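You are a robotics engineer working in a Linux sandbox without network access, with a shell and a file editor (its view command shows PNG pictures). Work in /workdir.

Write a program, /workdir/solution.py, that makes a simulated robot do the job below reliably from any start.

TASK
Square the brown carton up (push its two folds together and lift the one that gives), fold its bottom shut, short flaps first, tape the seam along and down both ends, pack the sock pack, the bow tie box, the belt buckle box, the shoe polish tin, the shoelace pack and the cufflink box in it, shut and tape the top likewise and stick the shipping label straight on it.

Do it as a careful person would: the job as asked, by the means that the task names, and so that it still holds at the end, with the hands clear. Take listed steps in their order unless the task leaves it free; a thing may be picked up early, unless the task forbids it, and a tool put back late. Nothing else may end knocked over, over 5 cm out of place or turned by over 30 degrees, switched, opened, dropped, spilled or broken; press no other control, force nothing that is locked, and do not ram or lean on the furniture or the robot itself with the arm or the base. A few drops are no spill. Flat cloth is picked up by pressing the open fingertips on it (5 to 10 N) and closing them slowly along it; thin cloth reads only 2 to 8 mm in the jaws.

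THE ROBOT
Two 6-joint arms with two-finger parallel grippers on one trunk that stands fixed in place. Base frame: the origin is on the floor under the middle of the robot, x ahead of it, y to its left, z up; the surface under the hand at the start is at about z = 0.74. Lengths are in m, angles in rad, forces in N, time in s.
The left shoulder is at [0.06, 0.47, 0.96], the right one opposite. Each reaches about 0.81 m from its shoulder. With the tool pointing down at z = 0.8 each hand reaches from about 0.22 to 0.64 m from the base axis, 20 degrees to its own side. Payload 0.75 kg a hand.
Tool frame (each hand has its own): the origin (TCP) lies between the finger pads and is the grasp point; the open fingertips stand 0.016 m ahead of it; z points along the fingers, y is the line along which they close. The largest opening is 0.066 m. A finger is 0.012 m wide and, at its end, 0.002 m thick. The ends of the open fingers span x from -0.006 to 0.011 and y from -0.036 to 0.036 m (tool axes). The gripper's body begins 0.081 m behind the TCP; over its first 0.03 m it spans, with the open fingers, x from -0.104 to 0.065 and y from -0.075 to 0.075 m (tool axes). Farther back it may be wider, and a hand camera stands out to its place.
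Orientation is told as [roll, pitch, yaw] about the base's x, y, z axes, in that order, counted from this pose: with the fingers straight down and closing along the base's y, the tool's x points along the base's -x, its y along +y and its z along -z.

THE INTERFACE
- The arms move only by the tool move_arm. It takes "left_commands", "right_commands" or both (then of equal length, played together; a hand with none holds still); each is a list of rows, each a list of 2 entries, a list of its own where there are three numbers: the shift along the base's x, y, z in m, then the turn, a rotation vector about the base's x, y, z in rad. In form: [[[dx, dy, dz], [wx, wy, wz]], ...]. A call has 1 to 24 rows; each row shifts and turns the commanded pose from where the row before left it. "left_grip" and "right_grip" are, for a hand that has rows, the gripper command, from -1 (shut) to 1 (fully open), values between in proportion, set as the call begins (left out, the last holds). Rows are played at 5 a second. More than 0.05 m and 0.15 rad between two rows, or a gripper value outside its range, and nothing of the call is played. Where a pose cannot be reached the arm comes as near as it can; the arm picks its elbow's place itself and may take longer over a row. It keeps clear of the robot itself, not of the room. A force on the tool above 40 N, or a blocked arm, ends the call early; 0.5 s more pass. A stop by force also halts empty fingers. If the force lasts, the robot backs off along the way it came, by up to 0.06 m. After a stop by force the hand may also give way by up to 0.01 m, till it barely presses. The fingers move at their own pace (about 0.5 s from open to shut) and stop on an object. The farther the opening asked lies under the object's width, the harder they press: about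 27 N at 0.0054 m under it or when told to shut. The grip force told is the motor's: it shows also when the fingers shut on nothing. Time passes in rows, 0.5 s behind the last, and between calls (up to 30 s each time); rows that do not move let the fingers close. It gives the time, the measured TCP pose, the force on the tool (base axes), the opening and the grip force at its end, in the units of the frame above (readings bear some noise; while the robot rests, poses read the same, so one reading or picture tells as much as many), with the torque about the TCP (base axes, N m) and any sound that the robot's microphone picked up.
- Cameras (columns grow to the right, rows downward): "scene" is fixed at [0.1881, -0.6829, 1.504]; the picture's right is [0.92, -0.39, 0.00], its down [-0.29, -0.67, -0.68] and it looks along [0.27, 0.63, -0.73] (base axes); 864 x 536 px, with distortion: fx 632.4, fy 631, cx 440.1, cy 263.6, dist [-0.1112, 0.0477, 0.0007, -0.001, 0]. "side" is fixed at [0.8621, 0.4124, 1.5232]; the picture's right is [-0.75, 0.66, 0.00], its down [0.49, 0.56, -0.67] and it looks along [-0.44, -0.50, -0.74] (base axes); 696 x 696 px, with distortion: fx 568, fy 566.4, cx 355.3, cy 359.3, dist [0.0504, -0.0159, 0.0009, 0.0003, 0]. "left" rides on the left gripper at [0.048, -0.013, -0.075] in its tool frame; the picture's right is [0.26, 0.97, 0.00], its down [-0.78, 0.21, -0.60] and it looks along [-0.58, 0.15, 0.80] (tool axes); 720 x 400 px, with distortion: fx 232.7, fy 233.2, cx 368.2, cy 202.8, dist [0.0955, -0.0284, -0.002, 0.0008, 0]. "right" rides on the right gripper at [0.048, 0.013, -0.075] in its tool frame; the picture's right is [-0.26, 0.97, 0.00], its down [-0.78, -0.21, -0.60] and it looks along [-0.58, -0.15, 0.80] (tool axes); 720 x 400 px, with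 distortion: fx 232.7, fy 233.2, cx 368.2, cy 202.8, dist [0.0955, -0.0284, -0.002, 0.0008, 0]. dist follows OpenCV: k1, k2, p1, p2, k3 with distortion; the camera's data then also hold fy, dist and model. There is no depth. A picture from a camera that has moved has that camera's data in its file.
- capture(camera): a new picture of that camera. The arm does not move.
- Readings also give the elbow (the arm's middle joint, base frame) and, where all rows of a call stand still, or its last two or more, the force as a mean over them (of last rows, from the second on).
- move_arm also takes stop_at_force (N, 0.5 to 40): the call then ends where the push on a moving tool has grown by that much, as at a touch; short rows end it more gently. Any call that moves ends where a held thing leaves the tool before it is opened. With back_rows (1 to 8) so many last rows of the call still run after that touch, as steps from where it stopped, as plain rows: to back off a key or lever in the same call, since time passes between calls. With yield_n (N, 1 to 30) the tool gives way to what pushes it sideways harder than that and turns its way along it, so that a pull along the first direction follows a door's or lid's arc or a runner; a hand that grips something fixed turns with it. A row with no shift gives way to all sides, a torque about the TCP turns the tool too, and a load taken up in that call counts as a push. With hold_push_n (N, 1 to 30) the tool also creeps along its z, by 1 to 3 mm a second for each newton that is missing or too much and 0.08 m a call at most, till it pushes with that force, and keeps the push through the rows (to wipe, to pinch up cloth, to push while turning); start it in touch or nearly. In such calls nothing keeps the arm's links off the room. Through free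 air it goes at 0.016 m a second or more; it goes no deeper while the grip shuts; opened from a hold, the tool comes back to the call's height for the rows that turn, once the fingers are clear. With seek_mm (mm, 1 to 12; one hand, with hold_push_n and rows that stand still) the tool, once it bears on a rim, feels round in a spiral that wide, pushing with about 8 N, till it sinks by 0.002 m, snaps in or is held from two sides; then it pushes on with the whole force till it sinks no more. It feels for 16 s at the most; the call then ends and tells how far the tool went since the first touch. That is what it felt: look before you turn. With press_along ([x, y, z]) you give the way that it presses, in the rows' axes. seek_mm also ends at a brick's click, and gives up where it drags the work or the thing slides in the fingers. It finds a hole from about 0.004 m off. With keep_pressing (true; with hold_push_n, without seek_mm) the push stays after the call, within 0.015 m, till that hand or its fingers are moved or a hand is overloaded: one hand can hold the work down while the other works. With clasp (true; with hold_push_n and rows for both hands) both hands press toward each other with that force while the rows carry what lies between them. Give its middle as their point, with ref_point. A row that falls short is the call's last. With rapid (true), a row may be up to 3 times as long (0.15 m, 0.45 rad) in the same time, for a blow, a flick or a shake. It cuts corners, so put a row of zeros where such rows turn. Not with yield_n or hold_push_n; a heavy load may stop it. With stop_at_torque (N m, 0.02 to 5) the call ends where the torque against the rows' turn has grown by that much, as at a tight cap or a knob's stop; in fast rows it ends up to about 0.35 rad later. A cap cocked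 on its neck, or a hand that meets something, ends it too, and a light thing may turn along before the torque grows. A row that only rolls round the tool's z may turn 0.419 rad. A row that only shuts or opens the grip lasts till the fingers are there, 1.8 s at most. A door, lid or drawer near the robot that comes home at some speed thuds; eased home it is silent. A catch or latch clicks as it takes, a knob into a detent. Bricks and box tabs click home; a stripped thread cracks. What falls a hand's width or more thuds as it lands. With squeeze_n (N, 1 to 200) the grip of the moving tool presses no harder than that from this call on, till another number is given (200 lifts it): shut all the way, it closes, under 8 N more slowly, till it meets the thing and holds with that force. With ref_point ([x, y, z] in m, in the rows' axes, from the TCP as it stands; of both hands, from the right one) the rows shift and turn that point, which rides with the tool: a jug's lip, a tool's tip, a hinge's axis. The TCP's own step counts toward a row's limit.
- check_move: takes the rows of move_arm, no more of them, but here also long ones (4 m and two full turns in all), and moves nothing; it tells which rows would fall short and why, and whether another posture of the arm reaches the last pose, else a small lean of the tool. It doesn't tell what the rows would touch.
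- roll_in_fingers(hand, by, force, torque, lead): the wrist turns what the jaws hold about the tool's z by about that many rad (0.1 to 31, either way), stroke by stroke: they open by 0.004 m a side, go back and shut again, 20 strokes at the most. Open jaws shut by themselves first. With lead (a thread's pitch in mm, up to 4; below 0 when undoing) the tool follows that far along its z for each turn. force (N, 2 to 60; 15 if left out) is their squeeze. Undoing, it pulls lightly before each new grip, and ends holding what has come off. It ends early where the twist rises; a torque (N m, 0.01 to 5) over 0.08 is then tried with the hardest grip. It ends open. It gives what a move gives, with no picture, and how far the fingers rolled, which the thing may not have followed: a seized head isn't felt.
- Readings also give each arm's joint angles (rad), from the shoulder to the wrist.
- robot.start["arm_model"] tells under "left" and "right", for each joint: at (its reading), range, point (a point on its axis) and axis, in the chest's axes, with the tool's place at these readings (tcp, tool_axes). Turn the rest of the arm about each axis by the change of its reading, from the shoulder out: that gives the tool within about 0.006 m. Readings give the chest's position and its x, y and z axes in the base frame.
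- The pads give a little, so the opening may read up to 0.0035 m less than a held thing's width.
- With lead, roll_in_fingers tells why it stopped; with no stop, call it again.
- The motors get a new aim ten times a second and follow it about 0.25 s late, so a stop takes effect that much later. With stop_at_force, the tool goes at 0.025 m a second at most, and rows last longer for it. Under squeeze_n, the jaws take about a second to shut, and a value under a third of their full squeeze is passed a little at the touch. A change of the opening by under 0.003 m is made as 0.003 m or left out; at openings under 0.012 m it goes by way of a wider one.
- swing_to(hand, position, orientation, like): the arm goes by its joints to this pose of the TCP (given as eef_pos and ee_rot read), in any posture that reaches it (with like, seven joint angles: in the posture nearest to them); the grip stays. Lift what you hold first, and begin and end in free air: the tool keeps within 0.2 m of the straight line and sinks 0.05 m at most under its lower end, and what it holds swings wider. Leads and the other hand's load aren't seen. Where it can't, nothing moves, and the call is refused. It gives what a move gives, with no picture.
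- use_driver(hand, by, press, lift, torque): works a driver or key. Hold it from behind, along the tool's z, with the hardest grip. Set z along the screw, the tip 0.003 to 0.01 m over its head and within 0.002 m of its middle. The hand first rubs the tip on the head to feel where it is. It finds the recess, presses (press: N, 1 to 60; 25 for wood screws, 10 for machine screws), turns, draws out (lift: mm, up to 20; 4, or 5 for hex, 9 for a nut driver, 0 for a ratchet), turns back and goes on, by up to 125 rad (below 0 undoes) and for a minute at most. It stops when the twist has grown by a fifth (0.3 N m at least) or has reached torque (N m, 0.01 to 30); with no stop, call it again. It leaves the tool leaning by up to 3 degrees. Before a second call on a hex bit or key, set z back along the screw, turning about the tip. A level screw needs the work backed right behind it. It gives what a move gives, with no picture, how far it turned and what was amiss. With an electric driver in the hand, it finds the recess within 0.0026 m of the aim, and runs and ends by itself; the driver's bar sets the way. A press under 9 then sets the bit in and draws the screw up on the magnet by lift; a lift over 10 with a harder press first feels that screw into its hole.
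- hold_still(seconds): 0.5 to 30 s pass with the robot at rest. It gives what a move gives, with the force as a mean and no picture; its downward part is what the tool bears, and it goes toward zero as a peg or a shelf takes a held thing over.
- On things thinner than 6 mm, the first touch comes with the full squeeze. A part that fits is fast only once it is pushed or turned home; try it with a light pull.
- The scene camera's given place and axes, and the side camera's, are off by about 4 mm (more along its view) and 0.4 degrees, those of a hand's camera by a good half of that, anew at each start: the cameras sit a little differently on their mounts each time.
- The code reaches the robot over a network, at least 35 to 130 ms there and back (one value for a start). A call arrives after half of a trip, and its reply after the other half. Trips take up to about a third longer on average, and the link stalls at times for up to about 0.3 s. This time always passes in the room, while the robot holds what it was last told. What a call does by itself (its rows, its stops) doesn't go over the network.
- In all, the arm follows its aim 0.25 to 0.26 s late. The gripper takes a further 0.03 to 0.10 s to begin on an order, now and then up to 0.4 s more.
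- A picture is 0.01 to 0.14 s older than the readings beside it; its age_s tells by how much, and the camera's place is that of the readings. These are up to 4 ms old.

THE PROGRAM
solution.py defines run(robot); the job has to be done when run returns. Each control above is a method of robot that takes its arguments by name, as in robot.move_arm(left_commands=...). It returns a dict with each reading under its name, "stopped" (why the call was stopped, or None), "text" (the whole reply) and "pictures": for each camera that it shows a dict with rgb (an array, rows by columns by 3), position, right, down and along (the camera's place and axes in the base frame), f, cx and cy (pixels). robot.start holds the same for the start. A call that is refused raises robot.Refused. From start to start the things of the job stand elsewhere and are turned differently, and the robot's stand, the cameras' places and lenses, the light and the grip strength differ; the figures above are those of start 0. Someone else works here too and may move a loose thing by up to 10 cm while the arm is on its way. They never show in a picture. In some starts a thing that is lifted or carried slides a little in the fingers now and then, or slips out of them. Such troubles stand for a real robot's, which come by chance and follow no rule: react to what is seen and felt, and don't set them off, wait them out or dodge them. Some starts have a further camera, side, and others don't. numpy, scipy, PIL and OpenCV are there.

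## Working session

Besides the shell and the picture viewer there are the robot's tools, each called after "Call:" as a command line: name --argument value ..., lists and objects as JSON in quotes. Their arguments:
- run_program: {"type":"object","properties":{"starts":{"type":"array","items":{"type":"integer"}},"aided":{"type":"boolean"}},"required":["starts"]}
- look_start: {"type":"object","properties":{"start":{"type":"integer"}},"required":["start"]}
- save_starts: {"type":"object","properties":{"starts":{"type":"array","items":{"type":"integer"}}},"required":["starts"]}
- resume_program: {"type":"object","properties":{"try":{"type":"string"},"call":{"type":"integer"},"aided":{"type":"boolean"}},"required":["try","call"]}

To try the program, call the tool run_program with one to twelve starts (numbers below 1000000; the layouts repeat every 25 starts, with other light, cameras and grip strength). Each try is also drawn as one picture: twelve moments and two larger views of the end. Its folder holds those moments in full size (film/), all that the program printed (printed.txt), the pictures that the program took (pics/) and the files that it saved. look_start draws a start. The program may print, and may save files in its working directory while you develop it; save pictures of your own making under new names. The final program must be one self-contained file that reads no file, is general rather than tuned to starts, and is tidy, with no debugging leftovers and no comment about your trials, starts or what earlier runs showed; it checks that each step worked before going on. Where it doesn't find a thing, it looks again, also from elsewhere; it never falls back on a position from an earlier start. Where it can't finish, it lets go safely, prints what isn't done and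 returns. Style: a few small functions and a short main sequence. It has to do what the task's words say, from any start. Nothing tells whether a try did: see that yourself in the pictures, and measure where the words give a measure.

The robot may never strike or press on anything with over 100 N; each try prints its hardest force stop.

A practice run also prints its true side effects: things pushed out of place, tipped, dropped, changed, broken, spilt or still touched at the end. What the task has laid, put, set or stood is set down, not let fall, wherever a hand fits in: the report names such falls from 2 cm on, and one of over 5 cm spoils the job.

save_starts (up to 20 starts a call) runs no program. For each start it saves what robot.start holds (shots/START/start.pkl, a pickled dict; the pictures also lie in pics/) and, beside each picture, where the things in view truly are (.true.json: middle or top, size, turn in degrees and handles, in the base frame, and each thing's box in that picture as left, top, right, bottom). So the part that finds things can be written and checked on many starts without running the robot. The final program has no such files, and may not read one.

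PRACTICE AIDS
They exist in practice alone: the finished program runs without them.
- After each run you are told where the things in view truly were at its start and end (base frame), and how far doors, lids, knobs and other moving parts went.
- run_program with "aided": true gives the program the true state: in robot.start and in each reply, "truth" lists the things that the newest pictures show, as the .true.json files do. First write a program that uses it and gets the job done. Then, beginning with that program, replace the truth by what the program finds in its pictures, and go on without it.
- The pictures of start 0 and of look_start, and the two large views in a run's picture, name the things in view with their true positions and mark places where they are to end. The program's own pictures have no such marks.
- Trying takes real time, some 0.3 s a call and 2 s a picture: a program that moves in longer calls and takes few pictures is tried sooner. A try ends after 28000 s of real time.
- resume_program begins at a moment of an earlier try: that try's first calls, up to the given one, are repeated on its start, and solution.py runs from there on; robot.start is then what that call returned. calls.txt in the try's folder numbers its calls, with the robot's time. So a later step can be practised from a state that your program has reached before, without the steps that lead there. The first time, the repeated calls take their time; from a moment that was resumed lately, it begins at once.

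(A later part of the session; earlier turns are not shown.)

```bash
cd /workdir && cat runs/114*/log.txt | head -60; cat src/g_goods.py; cat src/h_square.py
```

```text
## STEP 1 x at call 75 0s
bow tie box
sock pack
shoelace pack
167 s l at [0.179 0.76  1.037] err [-1 -1 -4] rot [-7 -2  2] push [0. 0. 0.] w 0.0483 q [-1.2  -0.54  2.29  0.01  0.75 -0.01] F [-1.8, -3.9, -3.9]
168 m l at [0.419 0.145 0.978] err [-3 -1  1] rot [-2  5 -4] push [0. 0. 0.] w 0.0483 q [ 0.69  0.63  0.94  0.13  1.76 -0.21] F [-10.9, 8.6, -3.0]
169 capture left
170 m l at [0.32  0.083 0.978] err [-1  2  1] rot [ 6 -4 -1] push [0. 0. 0.] w 0.0483 q [ 1.19  0.44  1.3  -0.49  1.49 -0.79] F [5.0, -12.5, 0.3]
171 capture left
172 m l at [0.202 0.751 1.037] err [ 55 -10   0] rot [ -25   89 -256] push [0. 0. 0.] w 0.0483 q [-1.1  -0.53  2.28 -0.03  0.75 -0.07] F [2.8, 5.5, 1.9]
173 m l at [0.146 0.759 1.035] err [ 0 -2 -2] rot [ 5 -5  2] push [0. 0. 0.] w 0.0483 q [-1.3  -0.61  2.36  0.    0.69  0.  ] F [2.5, 4.6, 1.8]
174 capture scene
## 174 bow tie box True 0.81 0.3s [0.383 0.083 2.775] ERR [1 1] -1
## 174 sock pack True 0.91 0.3s [0.278 0.117 0.379] ERR [0 1] -0
## 174 shoelace pack True 0.76 0.2s [0.591 0.271 1.393] ERR [0 0] 1
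## 174 belt buckle box True 0.53 0.7s [0.377 0.227 1.393] ERR [1 0] 1
## 174 cufflink box True 0.83 0.2s [0.299 0.204 1.761] ERR [1 3] -3
## 174 shoe polish tin True 0.72 0.2s [0.464 0.225 0.059] ERR [2 3] -0
## 174 goods_moved True 2s [0, 0, 0, 0, 0, 0]
175 m l at [0.146 0.759 1.035] err [-1 -2 -2] rot [ 4 -8  6] push [0. 0. 0.] w 0.066 q [-1.3  -0.61  2.37  0.01  0.69  0.  ] F [1.8, 4.9, 1.2]
176 m l at [0.344 0.093 0.852] err [-1  0  2] rot [-3 -3 -8] push [0. 0. 0.] w 0.066 q [ 1.07  0.4   1.82 -0.51  0.66  1.13] F [-3.9, 7.3, 2.4]
177 capture left
178 capture scene
## 178 bow tie box True 0.87 0.2s [0.385 0.083 2.787] ERR [3 1] -0
179 m l at [0.382 0.083 0.8  ] err [0 0 2] rot [-5 -3  1] push [0. 0. 0.] w 0.066 q [ 1.01  0.58  1.71 -0.54  0.58  1.13] F [-3.8, 3.6, 2.3]
180 m l at [0.382 0.086 0.795] err [ 0  2 -2] rot [7 1 0] push [0. 0. 0.] w 0.066 q [ 1.    0.59  1.71 -0.55  0.59  1.13] F [-4.7, 7.5, 2.0]
181 m l at [0.381 0.084 0.796] err [-1  1 -2] rot [ 6  2 -3] push [0. 0. 0.] w 0.066 q [ 1.01  0.59  1.71 -0.54  0.59  1.13] F [0.0, -0.6, -6.3]
182 m l at [0.381 0.083 0.798] err [-1 -1  0] rot [1 3 1] push [0. 0. 0.] w 0.066 q [ 1.01  0.59  1.7  -0.54  0.59  1.13] F [0.2, -1.0, -5.3]
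183 m l at [0.382 0.082 0.785] err [ 0 -2  3] rot [-2 -4  1] push [0. 0. 0.] w 0.066 q [ 1.01  0.62  1.7  -0.57  0.56  1.17] F [2.2, -1.2, 4.0]
184 m l at [0.382 0.083 0.768] err [0 0 1] rot [ 1 -4  0] push [0. 0. 0.] w 0.066 q [ 1.01  0.66  1.71 -0.61  0.53  1.21] F [0.8, 0.6, 3.8]
185 m l at [0.38  0.082 0.767] err [-2 -2 -1] rot [-4  2 -5] push [0. 0. 0.] w 0.052 q [ 1.01  0.66  1.71 -0.59  0.52  1.2 ] F [0.2, -1.6, 3.5]
186 m l at [0.38  0.082 0.766] err [-2 -2 -1] rot [-6  3 -6] push [0. 0. 0.] w 0.047 q [ 1.01  0.66  1.71 -0.59  0.52  1.2 ] F [0.5, -0.4, 3.1]
187 m l at [0.38  0.083 0.837] err [-2 -1  0] rot [-1  2 -4] push [0. 0. 0.] w 0.047 q [ 1.01  0.51  1.69 -0.48  0.67  1.05] F [-0.5, -0.1, -5.7]
## 187 take 0.4188790204786391 bow tie box 0s
188 m l at [0.385 0.147 0.85 ] err [-2  1  0] rot [ 1  1 -3] push [0. 0. 0.] w 0.047 q [ 0.96  0.42  1.8  -0.55  0.79  1.43] F [5.4, -7.7, -4.1]
189 m l at [0.421 0.153 0.799] err [-2  1  0] rot [-1 -4  1] push [0. 0. 0.] w 0.047 q [ 0.89  0.57  1.75 -0.61  0.67  1.44] F [-5.7, 5.7, 2.0]
190 m l at [0.422 0.154 0.767] err [-1  3 -2] rot [ 7  8 -3] push [0. 0. 0.] w 0.047 q [ 0.88  0.64  1.74 -0.64  0.62  1.48] F [-5.1, 5.6, 3.9]
191 m l at [0.424 0.154 0.767] err [ 0  2 -2] rot [ 5  2 -2] push [0. 0. 0.] w 0.062 q [ 0.88  0.65  1.74 -0.65  0.62  1.49] F [1.4, -2.5, 0.8]
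192 m l at [0.385 0.149 0.851] err [-2  4  1] rot [5 2 1] push [0. 0. 0.] w 0.062 q [ 0.96  0.41  1.8  -0.55  0.8   1.42] F [5.3, -6.9, -4.2]
## 192 set_down True bow tie box 0s
193 capture left
194 capture scene
## 194 bow tie box True 0.86 0.2s [0.426 0.155 0.056] ERR [3 2] 0
195 m l at [0.145 0.758 1.035] err [-1 -3 -2] rot [ 8 -2 -1] push [0. 0. 0.] w 0.062 q [-1.3  -0.62  2.37  0.    0.69 -0.01] F [2.6, 4.3, 3.1]
## 195 put_aside True bow tie box 5s
196 m l at [0.145 0.758 1.035] err [-2 -3 -2] rot [ 8 -2 -3] push [0. 0. 0.] w 0.0 q [-1.31 -0.62  2.37  0.01  0.69 -0.02] F [3.7, 5.2, 2.0]
197 m l at [0.522 0.213 0.901] err [ 95 167  61] rot [  29 -122  236] push [0. 0. 0.] w 0.0 q [0.42 0.43 1.6  0.38 0.74 0.41] F [-8.6, 4.2, 0.0]
198 m l at [0.421 0.046 0.842] err [-5  0  2] rot [-1  4 -2] push [0. 0. 0.] w 0.0 q [0.77 0.64 1.45 0.45 0.74 0.49] F [-8.5, 7.1, 1.5]
199 s r at [ 0.177 -0.764  1.021] err [ 0  2 -4] rot [ 7 -4 -6] push [0. 0. 0.] w 0.066 q [-1.2  -0.54  2.33  0.01  0.71  0.01] F [-1.4, 4.3, -4.2]
200 m r at [ 0.445 -0.363  0.835] err [-4  1  2] rot [ 4  6 -6] push [0. 0. 0.] w 0.066 q [0.22 0.35 1.9  0.14 0.88 0.08] F [-7.7, -1.8, 0.6]
201 capture scene
202 capture left
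203 capture right
## 203 box 151346 L 0.93 2s [ 0.437 -0.177] 3.3 c2 [0 0 0 0] ERR [1 0 0] 0.3 | ([0.431, -0.092, 0.742], -87.0, 0) wall 2 bot 0 0 0 -0 top 0 0 . -0
## 203 moved False
204 m l at [0.422 0.045 0.76 ] err [-5 -1  0] rot [ 2  6 -2] push [0. 0. 0.] w 0.0 q [0.77 0.8  1.46 0.55 0.6  0.36] F [-6.0, 4.2, 3.2]
204 m r at [ 0.444 -0.363  0.771] err [-5  1 -1] rot [ 2  5 -4] push [0. 0. 0.] w 0.066 q [0.22 0.5  1.93 0.16 0.71 0.03] F [1.3, -0.3, 3.2]
205 m l at [0.431 0.049 0.759] err [ 5  2 -1] rot [ 2 -8 -4] push [0. 0. 0.] w 0.0 q [0.75 0.81 1.44 0.54 0.6  0.35] F [-7.6, 6.5, 3.5]
205 m r at [ 0.449 -0.364  0.772] err [0 0 0] rot [-3  2  6] push [0. 0. 0.] w 0.066 q [0.22 0.5  1.91 0.15 0.72 0.03] F [-7.3, -0.6, 2.2]
206 m l at [0.429 0.048 0.759] err [ 3  2 -1] rot [-3  5 17] push [0. 0. 0.] w 0.0 q [0.76 0.81 1.45 0.55 0.59 0.37] F [9.0, -7.2, -5.4]
SECTION='Handling the goods'
LEAN=rad(24); LEANS=rad([24,12,36,48])
def opening(width): return float(min(1,2*width/0.066-1))
def back_off(pose,far): return pose[0]-pose[1][:,2]*far,pose[1]
def grasp(good,foot,K,lean):
    """Hand pose that holds a good by its upper half; foot is the middle of its underside, K its axes."""
    M=K@ry(-lean)@DOWN; return foot+K@Z*(good.size[2]-0.007)-M@[0.001,0,0.009],M
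def grasp_pose(good,spin,lean): foot,K=good.frame(); return grasp(good,foot,K@rz(spin),lean)
def gape(good,spin):
    """The gripper command that clears a good; one that is grasped askew turns as the fingers close."""
    skew=0 if good.round else abs(wrap(spin,np.pi/2)); return opening(good.size[1]/np.cos(skew)+0.022*np.tan(skew)+0.016)
def grasp_room(arm,good,spin,lean,stacked): return room_for(arm,grasp_pose(good,spin,lean),stacked,gape(good,spin))
def grasps(arm,good,leans,stacked):
    """Room, spin and lean of the grasps of a good, the roomiest first."""
    spins=np.arange(0,6.28,np.pi/6 if good.round else np.pi/2 if good.size[0]<0.055 else np.pi); most=(0.06-good.size[1])*20
    return sorted([(grasp_room(arm,good,spin+skew,lean,stacked)-0.005*abs(lean-LEAN)-0.006*abs(skew),spin+skew,lean)
                   for lean in leans for spin in spins for skew in np.array([0,-0.5,0.5,-1,1])*most],reverse=True)
def best_room(arm,good,leans,stacked): return grasps(arm,good,leans,stacked)[0][0]
def slide(rig,arm,start,goal,solids):
    """Press the shut fingertips on the top of something and draw it along; tells whether the arm could do that."""
    stacked=stack(solids); choices=[]
    for lean,roll in rad([(10,80),(20,80),(30,80),(38,80),(30,45),(40,45)]):
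        for M in [rz(heading)@ry(-lean)@DOWN@rz(side*roll) for heading in np.arange(0,6.28,np.pi/8) for side in (1,-1)]:
            ends=[poke(point,Z,M) for point in (start,goal)]; choices.append((min(room_for(arm,pose,stacked,-1) for pose in ends)-0.012*abs(lean-0.45),ends))
    for room,(first,last) in sorted(choices,key=lambda choice:-choice[0]):
        if room<-0.006: break
        try: q=posture(arm,[raised(arm,first,0.05),first,last,raised(arm,last,0.05)])
        except Unreachable: continue
        travel(rig,arm,q,solids,-1); rig.steer(**{arm.name:[up(first,0.02),up(first,0.006)]}); points=np.linspace(first[0],last[0],2+int(norm(goal-start)/0.025))
        rig.servo(**{arm.name:[((point,first[1]),2*(k>1)*unit(goal-start)-5*Z,Z) for k,point in enumerate([points[0],*points,points[-1]])]})
        arm.relax(); rig.go(**{arm.name:[up(last,0.01),raised(arm,last,0.05)]})
        return True
    return False
def free_up(job,arm,good,leans):
    """Slide a good the shortest free way to where it can be grasped; tells whether there is one."""
    solids=job.around(good); stacked=stack(solids); top=good.top(); ways=[rz(heading)@X for heading in np.arange(0,6.28,np.pi/8)]
    front,back=min(job.edge+0.04,top[0]),max(job.edge+0.4,top[0])
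    for far in np.arange(0.015,0.25,0.015):
        ways=[way for way in ways if front<(top+way*far)[0]<back and footing(good.at(good.place+way*far).solids()[0],solids)>0.004]
        for room,*way in sorted([(best_room(arm,good.at(good.place+way*far),leans,stacked),*way) for way in ways],reverse=True):
            if room<0.004: break
            there=good.at(good.place+np.array(way)*far)
            if plan_grasp(arm,there,leans,stacked) and any(slide(job.rig,hand,top,top+np.array(way)*far,solids) for hand in job.rig.arms.values()):
                good.place=there.place; job.park(job.rig.right); return True
    return False
def way_down(arm,pose,stacked,grip):
    """From where the hand's camera sees what lies at a grasp down to it: along the fingers, or else more steeply."""
    starts=[back_off(pose,0.09),raised(arm,back_off(pose,0.045),0.045),raised(arm,pose,0.09)]
    return [max(starts,key=lambda start:min(room_for(arm,start,stacked,grip),0.006)),raised(arm,pose,0.03),pose]
def grasp_way(arm,good,spin,lean,stacked):
    """Down on to a good and up with it."""
    pose=grasp_pose(good,spin,lean); return way_down(arm,pose,stacked,gape(good,spin))+[raised(arm,pose,0.07)]
def roomy_posture(arm,way,stacked,grip):
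    """The first joints for a way along which the arm keeps off the solids and its wrist off its stops, or None."""
    def fits(path): return np.abs(path[:,[3,5]]).max()<2.85 and min(gaps(body(arm,q,grip),stacked).min() for q in path)>-0.004
    with contextlib.suppress(Unreachable): return posture(arm,way,fits)
def plan_grasp(arm,good,leans,stacked):
    for room,spin,lean in grasps(arm,good,leans,stacked):
        if room<-0.003: break
        q=roomy_posture(arm,grasp_way(arm,good,spin,lean,stacked),stacked,gape(good,spin))
        if q is not None: return q,spin,lean
def holding(rig,arm,good): return arm.grip<0 and abs(rig.width(arm)+0.002-good.size[1])<0.009
def take(job,arm,good,leans):
    """Pick a good up from the table; returns the lean of the grasp, or None if other things leave no room for it."""
    rig=job.rig
    for _ in range(8):
        plan=plan_grasp(arm,good,leans,stack(job.around(good)))
        if not plan:
            if arm is rig.right or not (free_up(job,arm,good,leans) or pass_over(job,good,leans)): return None
            job.look_for(good,arm); continue
        q,spin,lean=plan; heading=good.place[2]; wide=gape(good,spin); travel(rig,arm,q,job.around(),wide); moved=job.look_for(good,arm)
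        turned=0 if good.round else wrap(good.place[2]-heading,np.pi/2 if good.size[0]<0.055 else np.pi); spin+=heading+turned-good.place[2]
        way=grasp_way(arm,good,spin,lean,stack(job.around(good)))
        if moved>0.012 or abs(turned)>0.2: continue
        travel(rig,arm,q,job.around())
        if not arm.can_track(way[1:]): continue
        rig.steer(**{arm.name:way[1:2]}); rig.settle(arm); rig.steer(**{arm.name:[up(way[2],0.014),way[2]]})
        if rig.at(arm)[0][2]<way[2][0][2]+0.006:
            rig.settle(arm); rig.grip(arm,opening(good.size[1]+0.004))
            if good.has_tipped(rig.grip(arm,-1)+0.002):
                way=grasp_way(arm,good,spin,lean,stack(job.around(good))); rig.grip(arm,gape(good,0)); rig.go(**{arm.name:way[2]}); rig.grip(arm,-1)
        arm.relax()
        if holding(rig,arm,good) and rig.go(**{arm.name:way[3]}) and holding(rig,arm,good):
            arm.held=np.array([[*ry(lean)@[x*(good.size[0]/2-0.015),0,good.size[2]/2-0.007]+Z*0.009,0.026] for x in (-1,0,1)]); job.carried=arm,good,way; return lean
        rig.grip(arm,wide); rig.go(**{arm.name:way[0]}); job.look_for(good,arm)
    raise Trouble(f'the {good.name} could not be picked up')
def feel_down(rig,arm,pose,most):
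    """Go on down from a pose, that far at the most, until the hand stops following."""
    for depth in np.arange(0.008,most,0.008):
        if not rig.go(**{arm.name:up(pose,-depth)}) or rig.at(arm)[0][2]>pose[0][2]-depth+0.005: rig.go(**{arm.name:up(pose,0.008-depth)}); break
def set_down(job,arm,good,way,doubt=0):
    """Bring the held good down a way, whose end may be too high by some doubt, let it go and come back; tells whether it was held to the end."""
    rig=job.rig; travel(rig,arm,way,job.around(good))
    if holding(rig,arm,good) and rig.steer(**{arm.name:way[1:]}): feel_down(rig,arm,way[-1],doubt)
    held=holding(rig,arm,good)
    if held and rig.at(arm)[0][2]>way[-1][0][2]+0.02: raise Trouble(f'the {good.name} does not come down')
    arm.let_go(); job.carried=None; arm.relax(); rig.grip(arm,opening(good.size[1]+0.014))
    rig.go(0.02,**{arm.name:[pose for pose in way[::-1] if pose[0][2]>arm.pose()[0][2]+0.005] or way[0]}); return held
def put_back(job):
    """Set the carried good down where it was taken from."""
    arm,good,way=job.carried; set_down(job,arm,good,way[:3])
def area(place,low,high): middle,_,half=block([*low,0],[*high,0.1]); return spot(place)+rz(place[2])@middle,rz(place[2]),half
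def free_places(job,good,zone):
    """The good as it would lie at the places outside a zone where it has room and leaves room for the fingers at the others,
    with that room; the tops of goods that are packed later count as the least roomy."""
    fingers=[area(other.place,[-0.015,-other.size[1]/2-0.012],[0.015,other.size[1]/2+0.012]) for other in job.goods if other is not good and not other.round]
    solids=job.around(good,job.box)+zone+fingers; base=shoulder('left')[:2]
    def turned(xy,level): return [good.at(np.r_[xy,np.arctan2(*(xy-base)[::-1])+turn],level) for turn in rad([0,-25,25,-50,50,-80,80])]
    grid=np.mgrid[job.edge+0.035:job.edge+0.4:0.012,-0.1:0.5:0.012].reshape(2,-1).T; grid=grid[norm(grid-base)>0.27]
    for xy in grid[gaps(np.array([[*spot(xy,0.003),good.size[1]/2+0.006] for xy in grid]),stack(solids)).min(1)>0]:
        for there in turned(xy,0):
            room=footing(there.solids()[0],solids)
            if room>0.004: yield there,room
    for other in job.goods[job.goods.index(good)+1:]:
        for there in turned(other.place[:2],other.size[2]):
            if footing(there.solids()[0],job.around(good,other,job.box)+zone)>0.004: yield there,-0.002
def when_packing(job,*but):
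    """What will stand on the table while the goods are packed, as stacked solids."""
    box=Carton(BENCH,True,True); box.flaps[::2]=-19; return stack(job.around(job.box,*but)+box.boards())
def free_place(job,arm,good,zone,lean):
< truncated lines 181-216 >
...job.rig,left,spot(BENCH)+0.18*Y,SPYING,job.around()); job.park(left); views.append(job.rig.shoot('scene')); moved=False
    for good in job.goods:
        seen=copy.copy(good)
        if seen.find(views,job.large(good),job.edge,0.14) and norm(seen.place[:2]-good.place[:2])>0.025: good.place=seen.place; moved=True
    return moved
def clear(job,zone):
    """Put aside the goods that lie in a zone or where the carton is worked on, and if possible those that it would hide."""
    left=job.rig.left; zone=zone+[area(BENCH,[-0.11,-0.145],[0.11,0.145]),area(LYING,[-0.155,-0.14],[0.075,0.14])]
    later=when_packing(job,*job.goods)
    for _ in range(16):
        inside=[good for good in job.goods if footing(good.solids()[0],zone)<0]
        inside.sort(key=lambda good:-min(best_room(left,good,[LEAN],stack(job.around(good))),0.003)-0.001*good.size[0])
        if not inside: break
        if not any(put_aside(job,good,zone) for good in inside): make_way(job,inside[0],zone)
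    else: raise Trouble('the goods could not be put out of the way')
    for good in job.goods:
        if good.place[1]<0.12 and best_room(left,good,[LEAN],later)<-0.002: put_aside(job,good,zone)
def stow_way(job,good):
    """The way down on to a good's stack in the middle of the carton, where the short flaps do not sweep."""
    arm=job.rig.left; box=job.box; level=stack_level(job,good); K=rz(box.place[2]); tilted=K@ry(-good.row*good.tilt)@rz(-np.pi/2); edge=spot(box.place,level)+K@X*good.row*(0.036-good.size[1]/2)
    pose=grasp(good,edge+tilted@Y*good.row*good.size[1]/2,tilted,LEAN); top=box.rim()+FLAP+0.02-level
    return [raised(arm,pose,top),raised(arm,pose,top/2),up(pose,0.025),up(pose,0.002)]
def is_packed(job,good):
    """Whether the left hand's camera, looking down into the carton, finds the good's paint there."""
    rig=job.rig; box=job.box; inside=stack([area(box.place,[-SHORT/2,-LONG/2],[SHORT/2,LONG/2])]); level=stack_level(job,good)+good.size[2]
    for view in look(rig,rig.left,spot(box.place,level),[(0.05,0,0.25,0)],job.around()):
        if any(gaps(np.array([[*spot(xy,0.01),0]]),inside)[0,0]<0 for xy in view.blobs(good.paint,level,good.patch[2],0.012)): return True
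    return False
def stack_level(job,good): return 0.009+sum(other.size[2] for other in job.packed if other.row==good.row)
def stow(job,good):
    """Put a good on its stack, and feel for the stack's top if that may have slid since the carton was shaken."""
    arm=job.rig.left
    if stack_level(job,good)+good.size[2]>TALL: good.row*=-1
    for _ in range(7):
        if take(job,arm,good,[LEAN]) is None:
            zone=[area(job.box.place,[-0.11,-0.145],[0.11,0.145])]
            if not put_aside(job,good,zone): make_way(job,good,zone)
            continue
        travel(job.rig,arm,stow_way(job,good),job.around(good)); job.shaken|=bool(job.box_moved())
        if set_down(job,arm,good,stow_way(job,good),job.shaken*(stack_level(job,good)-0.005)) or is_packed(job,good): return
        job.look_for(good,arm)
    raise Trouble(f'the {good.name} could not be packed')
def pack(job):
    while job.goods:
        if not is_set_up(job.box): job.look_at_box(6,40); set_up(job); job.shaken=True
        stow(job,job.goods[0]); job.packed.append(job.goods.pop(0))
    job.look_at_box(6,60)
SECTION='Squaring the carton and turning it'
NOTE='Where both hands can work on the upright carton, where it is stood up, and where it is laid down.'
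BENCH=np.array([0.383,-0.076,rad(56.5)]); STOOD=np.array([0.385,-0.15,rad(5)]); LYING=np.array([0.43,-0.08,rad(10)])
def wedge_pose(place,y=0.208,z=-0.001):
    """The shut left hand's pose with its tips at the flat carton's left fold."""
    K=rz(place[2]); M=K@rx(rad(-27))@DOWN; return spot(place)+K@[0,y,z]-M@[0.002,0,0.016],M
def right_fold(angle): return np.array([0,-0.035-SHORT*np.cos(rad(angle)),SHORT*np.sin(rad(angle))])
def crook_pose(place,angle,back=0,lift=0):
    """The open right hand's pose with its outer fingertip at the right fold, when the walls have opened by some degrees."""
    K=rz(place[2]); M=K@rx(rad(np.interp(angle,[100,135],[8,18])))@DOWN
    return spot(place,lift+0.001-0.004*min(angle/60,1))+K@(right_fold(angle)-Y*back)-M@[0.002,-0.033,0.016],M
def opened(box,corner=np.pi/2):
    """The lying carton as it is when its walls have turned to another angle."""
    return Carton(box.place+rz(box.place[2])@Y*SHORT/2*(np.cos(box.corner)-np.cos(corner)),corner=corner)
def stand_way(box,spin,turn):
    """The right hand's way on to the upper flap of the lying carton, and with it to where it is stood up, turning it that far on the way."""
    half=SHORT/2+BOARD; hinge=np.array([-TALL/2,-np.cos(box.corner)*SHORT/2,half-BOARD/2]); way=[]
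    for part in np.linspace(0,1,19):
        tilt=part*turn; place=box.place+(STOOD-box.place)*min(1,2*part); K=rz(place[2])@ry(tilt); F=K@ry(rad(20)*np.sin(tilt)**2*min(1,9*(1-part)))
        middle=spot(place,half*np.cos(tilt)+(box.rim()-TALL/2)*np.sin(tilt)+0.008*turn*min(10*part,10*(1-part),1)); way.append((middle+K@hinge+F@[-0.05,-0.01,0],F@ry(rad(10)*max(1-2*tilt,0))@tool(rz(spin)@X,-Z)))
    return [back_off(way[0],0.065)]+way+[back_off(way[-1],0.065)]*(not turn)
def plan_stand(arm,box,margin,turn=np.pi/2):
    """Such a way that leaves the wrist and the forearm some margin, its first joints and the carton at its end, or None."""
    def fits(path): return np.abs(path[:,4]).min()>0.1+12*margin and np.abs(path[:,[3,5]]).max()<3.02-12*margin and min(own_room(body(arm,q,0)) for q in path[:12])>margin
    for spin in rad([20,12,4,-4,28,-12,-20]):
        way=stand_way(box,spin,turn)
        with contextlib.suppress(Unreachable): return way,posture(arm,way,fits),Carton(STOOD,turn>0,box.sealed,box.corner)
def can_square(job,place,margin):
    """Whether both hands can work at the folds of the flat carton at a place, and its walls have room to be overbent."""
    fixed=job.around(job.box,*job.goods); left,right=job.rig.left,job.rig.right
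    poses=[(left,wedge_pose(place,0.217,0.006),0.556),(right,crook_pose(place,0,0.012,0.008),0.565),(right,crook_pose(place,135),0.565)]
    if place[0]<0.35+margin or any(norm(p-M[:,2]*WRIST-shoulder(arm.name))>far-margin for arm,(p,M),far in poses): return False
    if footing(area(place,[-0.14,-0.195],[0.14,0.275]),fixed)<margin or any(room_for(arm,pose,stack(fixed),SIDE[arm.name])<margin/2-0.002 for arm,pose,_ in poses): return False
    return any(plan_stand(right,opened(Carton(place,corner=FLAT)),0.005+0.5*margin,turn) for turn in (np.pi/2,0))
def squaring_place(job,place):
    """The flat carton's place if it can be squared there, or else the nearest one where it can."""
    if can_square(job,place,0): return place
    shifts=np.mgrid[-0.2:0.11:0.01,-0.1:0.25:0.01,-0.6:0.61:0.05].reshape(3,-1).T
    for shift in shifts[np.argsort(norm(shifts*[1,1,0.15]))]:
        if can_square(job,place+shift,0.012): return place+shift
    raise Trouble('there is no room to square the carton')
def make_room(job):
    """Put the goods out of the way and draw the flat carton to where it can be squared."""
    box=job.box; here=opened(box,0).place; goal=squaring_place(job,here); zone=[area(place,[-0.145,-0.205],[0.145,0.215]) for place in np.linspace(here,goal,4)]
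    zone+=[area(goal,[-0.145,0],[0.145,0.25]),area(goal,[-0.04,0],[0.04,0.285]),area(STOOD,[-0.11,-0.14],[0.11,0.14])]; clear(job,zone)
    if goods_moved(job): clear(job,zone)
    for _ in range(8):
        here=opened(box,0).place; pulls=[[spot(place,0.011)+rz(place[2])@Y*0.135*end for place in (here,goal)] for end in (1,-1)]
        start,end=max(pulls,key=lambda pull:norm(pull[1]-pull[0])+5*(pull[1]-pull[0])@(pull[0]-spot(here,0.011))*(norm(pull[1]-pull[0])>0.012))
        if norm(end-start)<0.02 and can_square(job,here,0): return
        if not slide(job.rig,job.rig.right,start,end,job.around(box)): break
        box.place[:2]+=(end-start)[:2]/2; job.look_at_box(0.1+20*(box.corner>rad(5)),0.1,['right'])
    raise Trouble('the flat carton could not be drawn into reach')
def bring_to_folds(job,place,angle,poke_height):
    rig=job.rig; left,right=rig.left,rig.right; near={'left':wedge_pose(place,0.217,0.006),'right':crook_pose(place,angle,0.012,poke_height+0.001)}
    travel(rig,left,[raised(left,near['left'],0.08),near['left']],job.around(),-1)
    travel(rig,right,[raised(right,near['right'],0.06),near['right']]+[crook_pose(place,each) for each in np.linspace(angle,135,10)],job.around(),1)
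    if job.box_moved(): return False
    rig.go(**near); rig.settle(left,right,within=0.001); rig.go(0.005,left=wedge_pose(place),right=crook_pose(place,angle,0,poke_height-0.001)); left.way[:]=0
    return True
def lift_fold(rig,place,steps,lift=0):
    """Follow the right fold through some angles, pushing it at the left one; returns how far apart the fingertips have come."""
    left,right=rig.left,rig.right
    for force,angle in steps:
        right.push=force*rz(place[2])@unit(0.205*Y-right_fold(angle)); left.push=-0.9*right.push*[1,1,0]-4*Z
        if not rig.go(0.01,left=[wedge_pose(place)]*3,right=crook_pose(place,angle,0,lift)): return np.inf
    (p,M),(p_right,M_right)=rig.at(left),rig.at(right); return norm(p+M@TIP-p_right-M_right@[0.002,-0.033,0.016])
def gives(rig,place,poke_height):
    """Push the two folds together ever harder and lift the right one; tells whether the walls part, or else lowers it again."""
    flat=lift_fold(rig,place,[(8,1)],poke_height-0.005)
    if 0.404<flat<np.inf and lift_fold(rig,place,[(10,5),(14,9),(17,13),(20,17),(17,22)],poke_height-0.004)<flat-0.004: return True
    lift_fold(rig,place,[(8,12),(4,3)],poke_height-0.005); return False
def push_open(job,poke_height):
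    """Open the walls, follow the right fold up and over, and bend the walls so far that they spring back square.
    The folds go no farther than that, so the fingertip holds them there only lightly."""
    rig=job.rig; left,right=rig.left,rig.right; place=opened(job.box,0).place; K=rz(place[2]); start=np.degrees(job.box.corner)*(job.box.corner>rad(15))
    def bend(push,*angles,lift=0): right.push=K@push; rig.go(0.01,right=[crook_pose(place,angle,0,lift) for angle in angles])
    if not bring_to_folds(job,place,start,poke_height): return
    if (start or gives(rig,place,poke_height)) and lift_fold(rig,place,[step for step in ((10,35),(6,50),(4,65),(3,74)) if step[1]>start])<np.inf:
        bend([0,6,-11],*[max(start,77)]*3); left.relax()
        rig.go(left=[up(wedge_pose(place),0.002),wedge_pose(place,0.255,0.1),raised(left,wedge_pose(place,0.33,0.17),0)]); job.park(left)
        bend([0,3,-12],84,90); bend([0,2,-5],100,110,115); bend(NO_PUSH,125,135,lift=0.002); rig.wait(20)
        bend([0,2,-5],130,120,110,100,90); job.box=opened(job.box)
    left.relax(); right.relax(); p,M=right.pose(); rig.go(0.01,right=[(p,M),(p+K@[0,-0.04,0.05],M)]); lift_off(rig,left)
def square(job):
    for poke_height in (0.01,0.012,0.009,0.014,0.011,0.008,0.013):
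        if job.box.corner<rad(30): make_room(job)
        push_open(job,poke_height); job.look_at_box(90,1,or_else=[opened(job.box,corner) for corner in (FLAT,0.8)])
        if job.box.corner>rad(80): return
    raise Trouble('the carton would not open')
def swing_up(job):
    """Pinch the upper flap of the lying carton and swing it upright, or failing that draw it to where that can be done."""
    rig=job.rig; right=rig.right; lying=job.box
    plan=plan_stand(right,lying,0.012) or plan_stand(right,lying,0.004) or plan_stand(right,lying,0.008,0) or plan_stand(right,lying,0,0)
    if not plan: raise Unreachable('the lying carton is out of reach')
    way,q,then=plan; travel(rig,right,q,job.around(),0); job.check_box(); rig.go(right=way[1]); rig.settle(right)
    if rig.grip(right,-1)>0.0008: rig.go(right=way[2:20]); rig.settle(right,within=0.003); job.box=then
    rig.grip(right,0); rig.steer(right=[raised(right,back_off(right.pose(),far),0) for far in (0.04,0.07)]); job.look_at_box(8,20,or_else=[lying]*(job.box is then))
def stand_up(job):
    for _ in range(5):
        if not job.box.upright: swing_up(job)
    if not job.box.upright: raise Trouble('the carton could not be stood up')
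def clasp_step(hand,span,slants,state,gap=0,force=0):
    """Pose, push and normal of a shut hand whose tip presses on one of two walls a span apart; its slant is lean, dip and roll in degrees.
    The state is the point midway between the two tips, the heading of those walls and how far the hands have rolled with the carton."""
    K=rz(state[3]); normal=-SIDE[hand]*K@Y; lean,dip,roll=rad(slants[hand]); z=-normal*np.cos(lean)+np.sin(lean)*K@ry(dip+state[4])@X
    return poke(state[:3]+normal*(span/2+BOARD+gap),normal,tool(z,np.cross(normal,z))@rz(roll)),-normal*force,normal
def clasp(job,way,span,**slants):
    """Take the carton through some states between the fingertips of both hands."""
    rig=job.rig; steps=[(way[0],0,3)]+[(state,0,6) for state in way]
    def step(hand,*where): return clasp_step(hand,span,slants,*where)
    starts={arm:posture(arm,[step(hand,*where)[0] for where in [(way[0],0.035),*steps]]) for hand,arm in rig.arms.items()}
    for arm,q in starts.items(): travel(rig,arm,q,job.around(),-1)
    job.check_box(); rig.steer(**{hand:[step(hand,way[0],gap)[0] for gap in (0.02,0.008,0.004)] for hand in SIDE})
    rig.servo(left=[step('left',*where)[:2] for where in steps],right=[step('right',*where) for where in steps])
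    rig.left.relax(); rig.right.relax(); rig.go(0.01,**{hand:step(hand,way[-1],0.035)[0] for hand in SIDE})
def on_bench(box,within=0.024): return norm((box.place-BENCH)*[1,1,0.15])<within
def bring_back(job,fit=lambda box:True):
    """Slide the carton back to the bench, by its end walls or else by its long ones, if it has left it or does not stand fit for a purpose."""
    for _ in range(3):
        if on_bench(job.box,0.032) and fit(job.box): return
        way=np.array([np.r_[spot(place,job.box.rim()-0.045),place[2],0] for place in np.linspace(job.box.place,BENCH,6)])
        try: clasp(job,way,LONG,left=(64,90,115),right=(62,35,65))
        except Unreachable: clasp(job,way-[0,0,0,np.pi/2,0],SHORT,left=(54,40,65),right=(64,100,65))
        job.box.place=BENCH.copy(); job.look_at_box()
def swing_down(job):
    """Lift the carton near one long wall, so that it swings on to the other, and set it down."""
    box=job.box; start=np.r_[box.at(np.array([-0.048,0,-0.06]))[0],box.place[2],0]; lifted=start+[0,0,0.05,0,0.25]
    arc=[np.r_[spot(LYING,0.188*np.cos(angle))+rz(LYING[2])@X*(0.188*np.sin(angle)-0.13),LYING[2],0.8] for angle in rad([19,26,33,40,45])]
    clasp(job,[*np.linspace(start,lifted,4),*np.linspace(lifted,arc[0]+[-0.02,0,0.022,0,0],7)[1:],*arc],LONG,left=(54,65,115),right=(45,35,65))
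    job.box=Carton(LYING,sealed=True); job.look_at_box(1,20,or_else=[box])
def lay_down(job):
    for _ in range(3):
        if job.box.upright: bring_back(job); swing_down(job)
    if job.box.upright: raise Trouble('the carton could not be turned over')
```

```bash
cd /workdir && cat /tmp/expw.py; cat mk; sed -n 1,200p src/e_things.py | grep -n "def find" -A22 | head -70
```

```text
_wait=Rig.wait
def _w(s,seconds):
    _wait(s,seconds)
    if seconds==20: f=s.reply['right_mean force']; s.shoot('scene'); log('## held',f,true_box())
Rig.wait=_w
watch('goods_moved',lambda out,t,job:log('##',COUNT[0],'goods_moved',out,f'{t:.0f}s',[g.level for g in job.goods]))
#!/bin/bash
# mk [STOP] [RUN STEP]: dev build; EXP=file appends an experiment
cd /workdir; R=None; [ -n "$2" ] && R="('$2',$3)"
{ cat src/*.py; echo "RESUME=$R; STOP=${1:-99}; SNAP='$SNAP'"; cat dev/h.py $EXP; } > solution.py; python3 -m py_compile solution.py
23:    def find(s,views,corner_range,flap_range,least=0.5):
24-        """Take the carton's state from the views and tell how much card that explains, or 0 if too small a share of its outline fits.
25-        The ranges tell by how many degrees its folds may have changed."""
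26-        def parts(x): return [(CARD,list(map(corners,s.boards(np.r_[x,s.state()[len(x):]]))))]
27-        n=4 if corner_range>10 else 3
28-        guesses=[s.state()[:n]]+[np.r_[*s.place[:2],heading,s.corner][:n] for heading in s.place[2]+rad([-40,-20,20,40])]
29-        guesses+=[np.r_[xy,guess[2:]] for guess in guesses for view in views for xy in view.blobs(CARD,s.boards()[3][0][2]-TABLE,0.012,0.3)]
30-        for view in views: view.ignore([])
31-        kept=np.r_[match(views,parts,guesses,[0.015,0.015,0.1,0.2][:n],1)[0],s.state()[n:]]; state=kept.copy()
32-        for k in range(4,8):
33-            changes=np.arange(-1,1.1,0.25)*rad(flap_range); scores=[agreement(views,parts(state+np.eye(8)[k]*change))[0]-300*abs(change) for change in changes]
34-            state[k]+=changes[np.argmax(scores)]
35-        sigma=np.r_[0.02,0.02,0.1,rad([min(corner_range,8)]+[min(flap_range,8)]*4)]; fits=[fit_outline(x,sigma,lambda x:(s.boards(x),views),(20,12,7,4,3)) for x in [kept,state][:1+(kept!=state).any()]]
36-        state,share=fits[-1] if fits[-1][1]>fits[0][1]+0.03 else fits[0]
37-        if share<least: return 0
38-        s.place,s.corner,s.flaps=state[:3],state[3],np.degrees(state[4:]); return max(agreement(views,parts(state))[0],1)
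39-class Thing:
40-    """Something that lies on the table and is known by the paints of its parts."""
41-    place=None; level=0; judge=staticmethod(agreement)
42-    def frame(s,place=None):
43-        place=s.place if place is None else place; return spot(place,s.level),rz(place[2])
44-    def at(s,place,level=0):
45-        """The thing as it would be at another place, on the table or on something that high."""
--
60:    def find(s,views,others,edge,reach=np.inf):
61-        """Take the thing's place from the views, if they show it beyond the table's edge and within reach of where it was."""
62-        def allowed(xy): return edge+0.005<xy[0]<0.72 and (s.place is None or norm(xy-s.place[:2])<reach)
63-        for view in views: view.ignore(others)
64-        place,share=s.fit(views,allowed); found=share>0.3 and allowed(place[:2])
65-        if found: s.place=place
66-        return found
67-class Gun(Thing):
68-    """The tape gun. Its place is that of its roll, with x along the handle to the front; `roller` is from there. Where it has
69-    fallen on its other face, a plate hides much of it, and its place is that of the half of the roll's hub that shows."""
70-    name='tape gun'; home=None; overturned=False; headings=np.arange(0,6.2,0.26); roller=np.array([0.103,-0.059,0.029])
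71-    handle=corners(block([-0.192,-0.036,0.013],[-0.062,-0.014,0.045])); roll=drum(Z*0.029,0.0535,0.024); hub=drum(Z*0.053,0.037,0.001)
72-    handle_end=corners(block([-0.18,-0.035,0.016],[-0.084,-0.015,0.042])); half_roll=roll[roll[:,1]>0.009]; half_hub=hub[hub[:,1]>0.009]-Z*0.048
73-    faces=[[(BLUE,a,1),(ORANGE,b,1),(ORANGE,c,-1),(BLUE,c,1)] for a,b,c in ((handle,roll,hub),(handle_end,half_roll,half_hub))]
74-    parts=property(lambda s:s.faces[s.overturned]); patch=property(lambda s:(BLUE,0.053,0.0005 if s.overturned else 0.001,0.008))
75-    blocks=[block([-x,-y,0],[x,y,0.056]) for x,y in ((0.054,0.022),(0.04,0.04),(0.022,0.054))]+[block([-0.195,-0.04,0],[-0.04,-0.01,0.047]),block([0.03,-0.072,0],[0.115,-0.03,0.058])]
76-    def frame(s,place=None):
77-        p,K=super().frame(place); return (p+K@[0,0.022,0.056],K@rx(np.pi)) if s.overturned else (p,K)
78-    def fit(s,views,allowed):
79-        s.overturned=False; usual=super().fit(views,allowed)
80-        if usual[1]>0.6 or s.home is None: return usual
81-        s.overturned=True; other=super().fit(views,allowed); s.overturned=bool(other[1]>max(usual[1],0.1)+0.2)
82-        return other if s.overturned else usual
```

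```bash
cd /workdir && EXP=/tmp/expw.py ./mk 2
```

```text
(no output)
```

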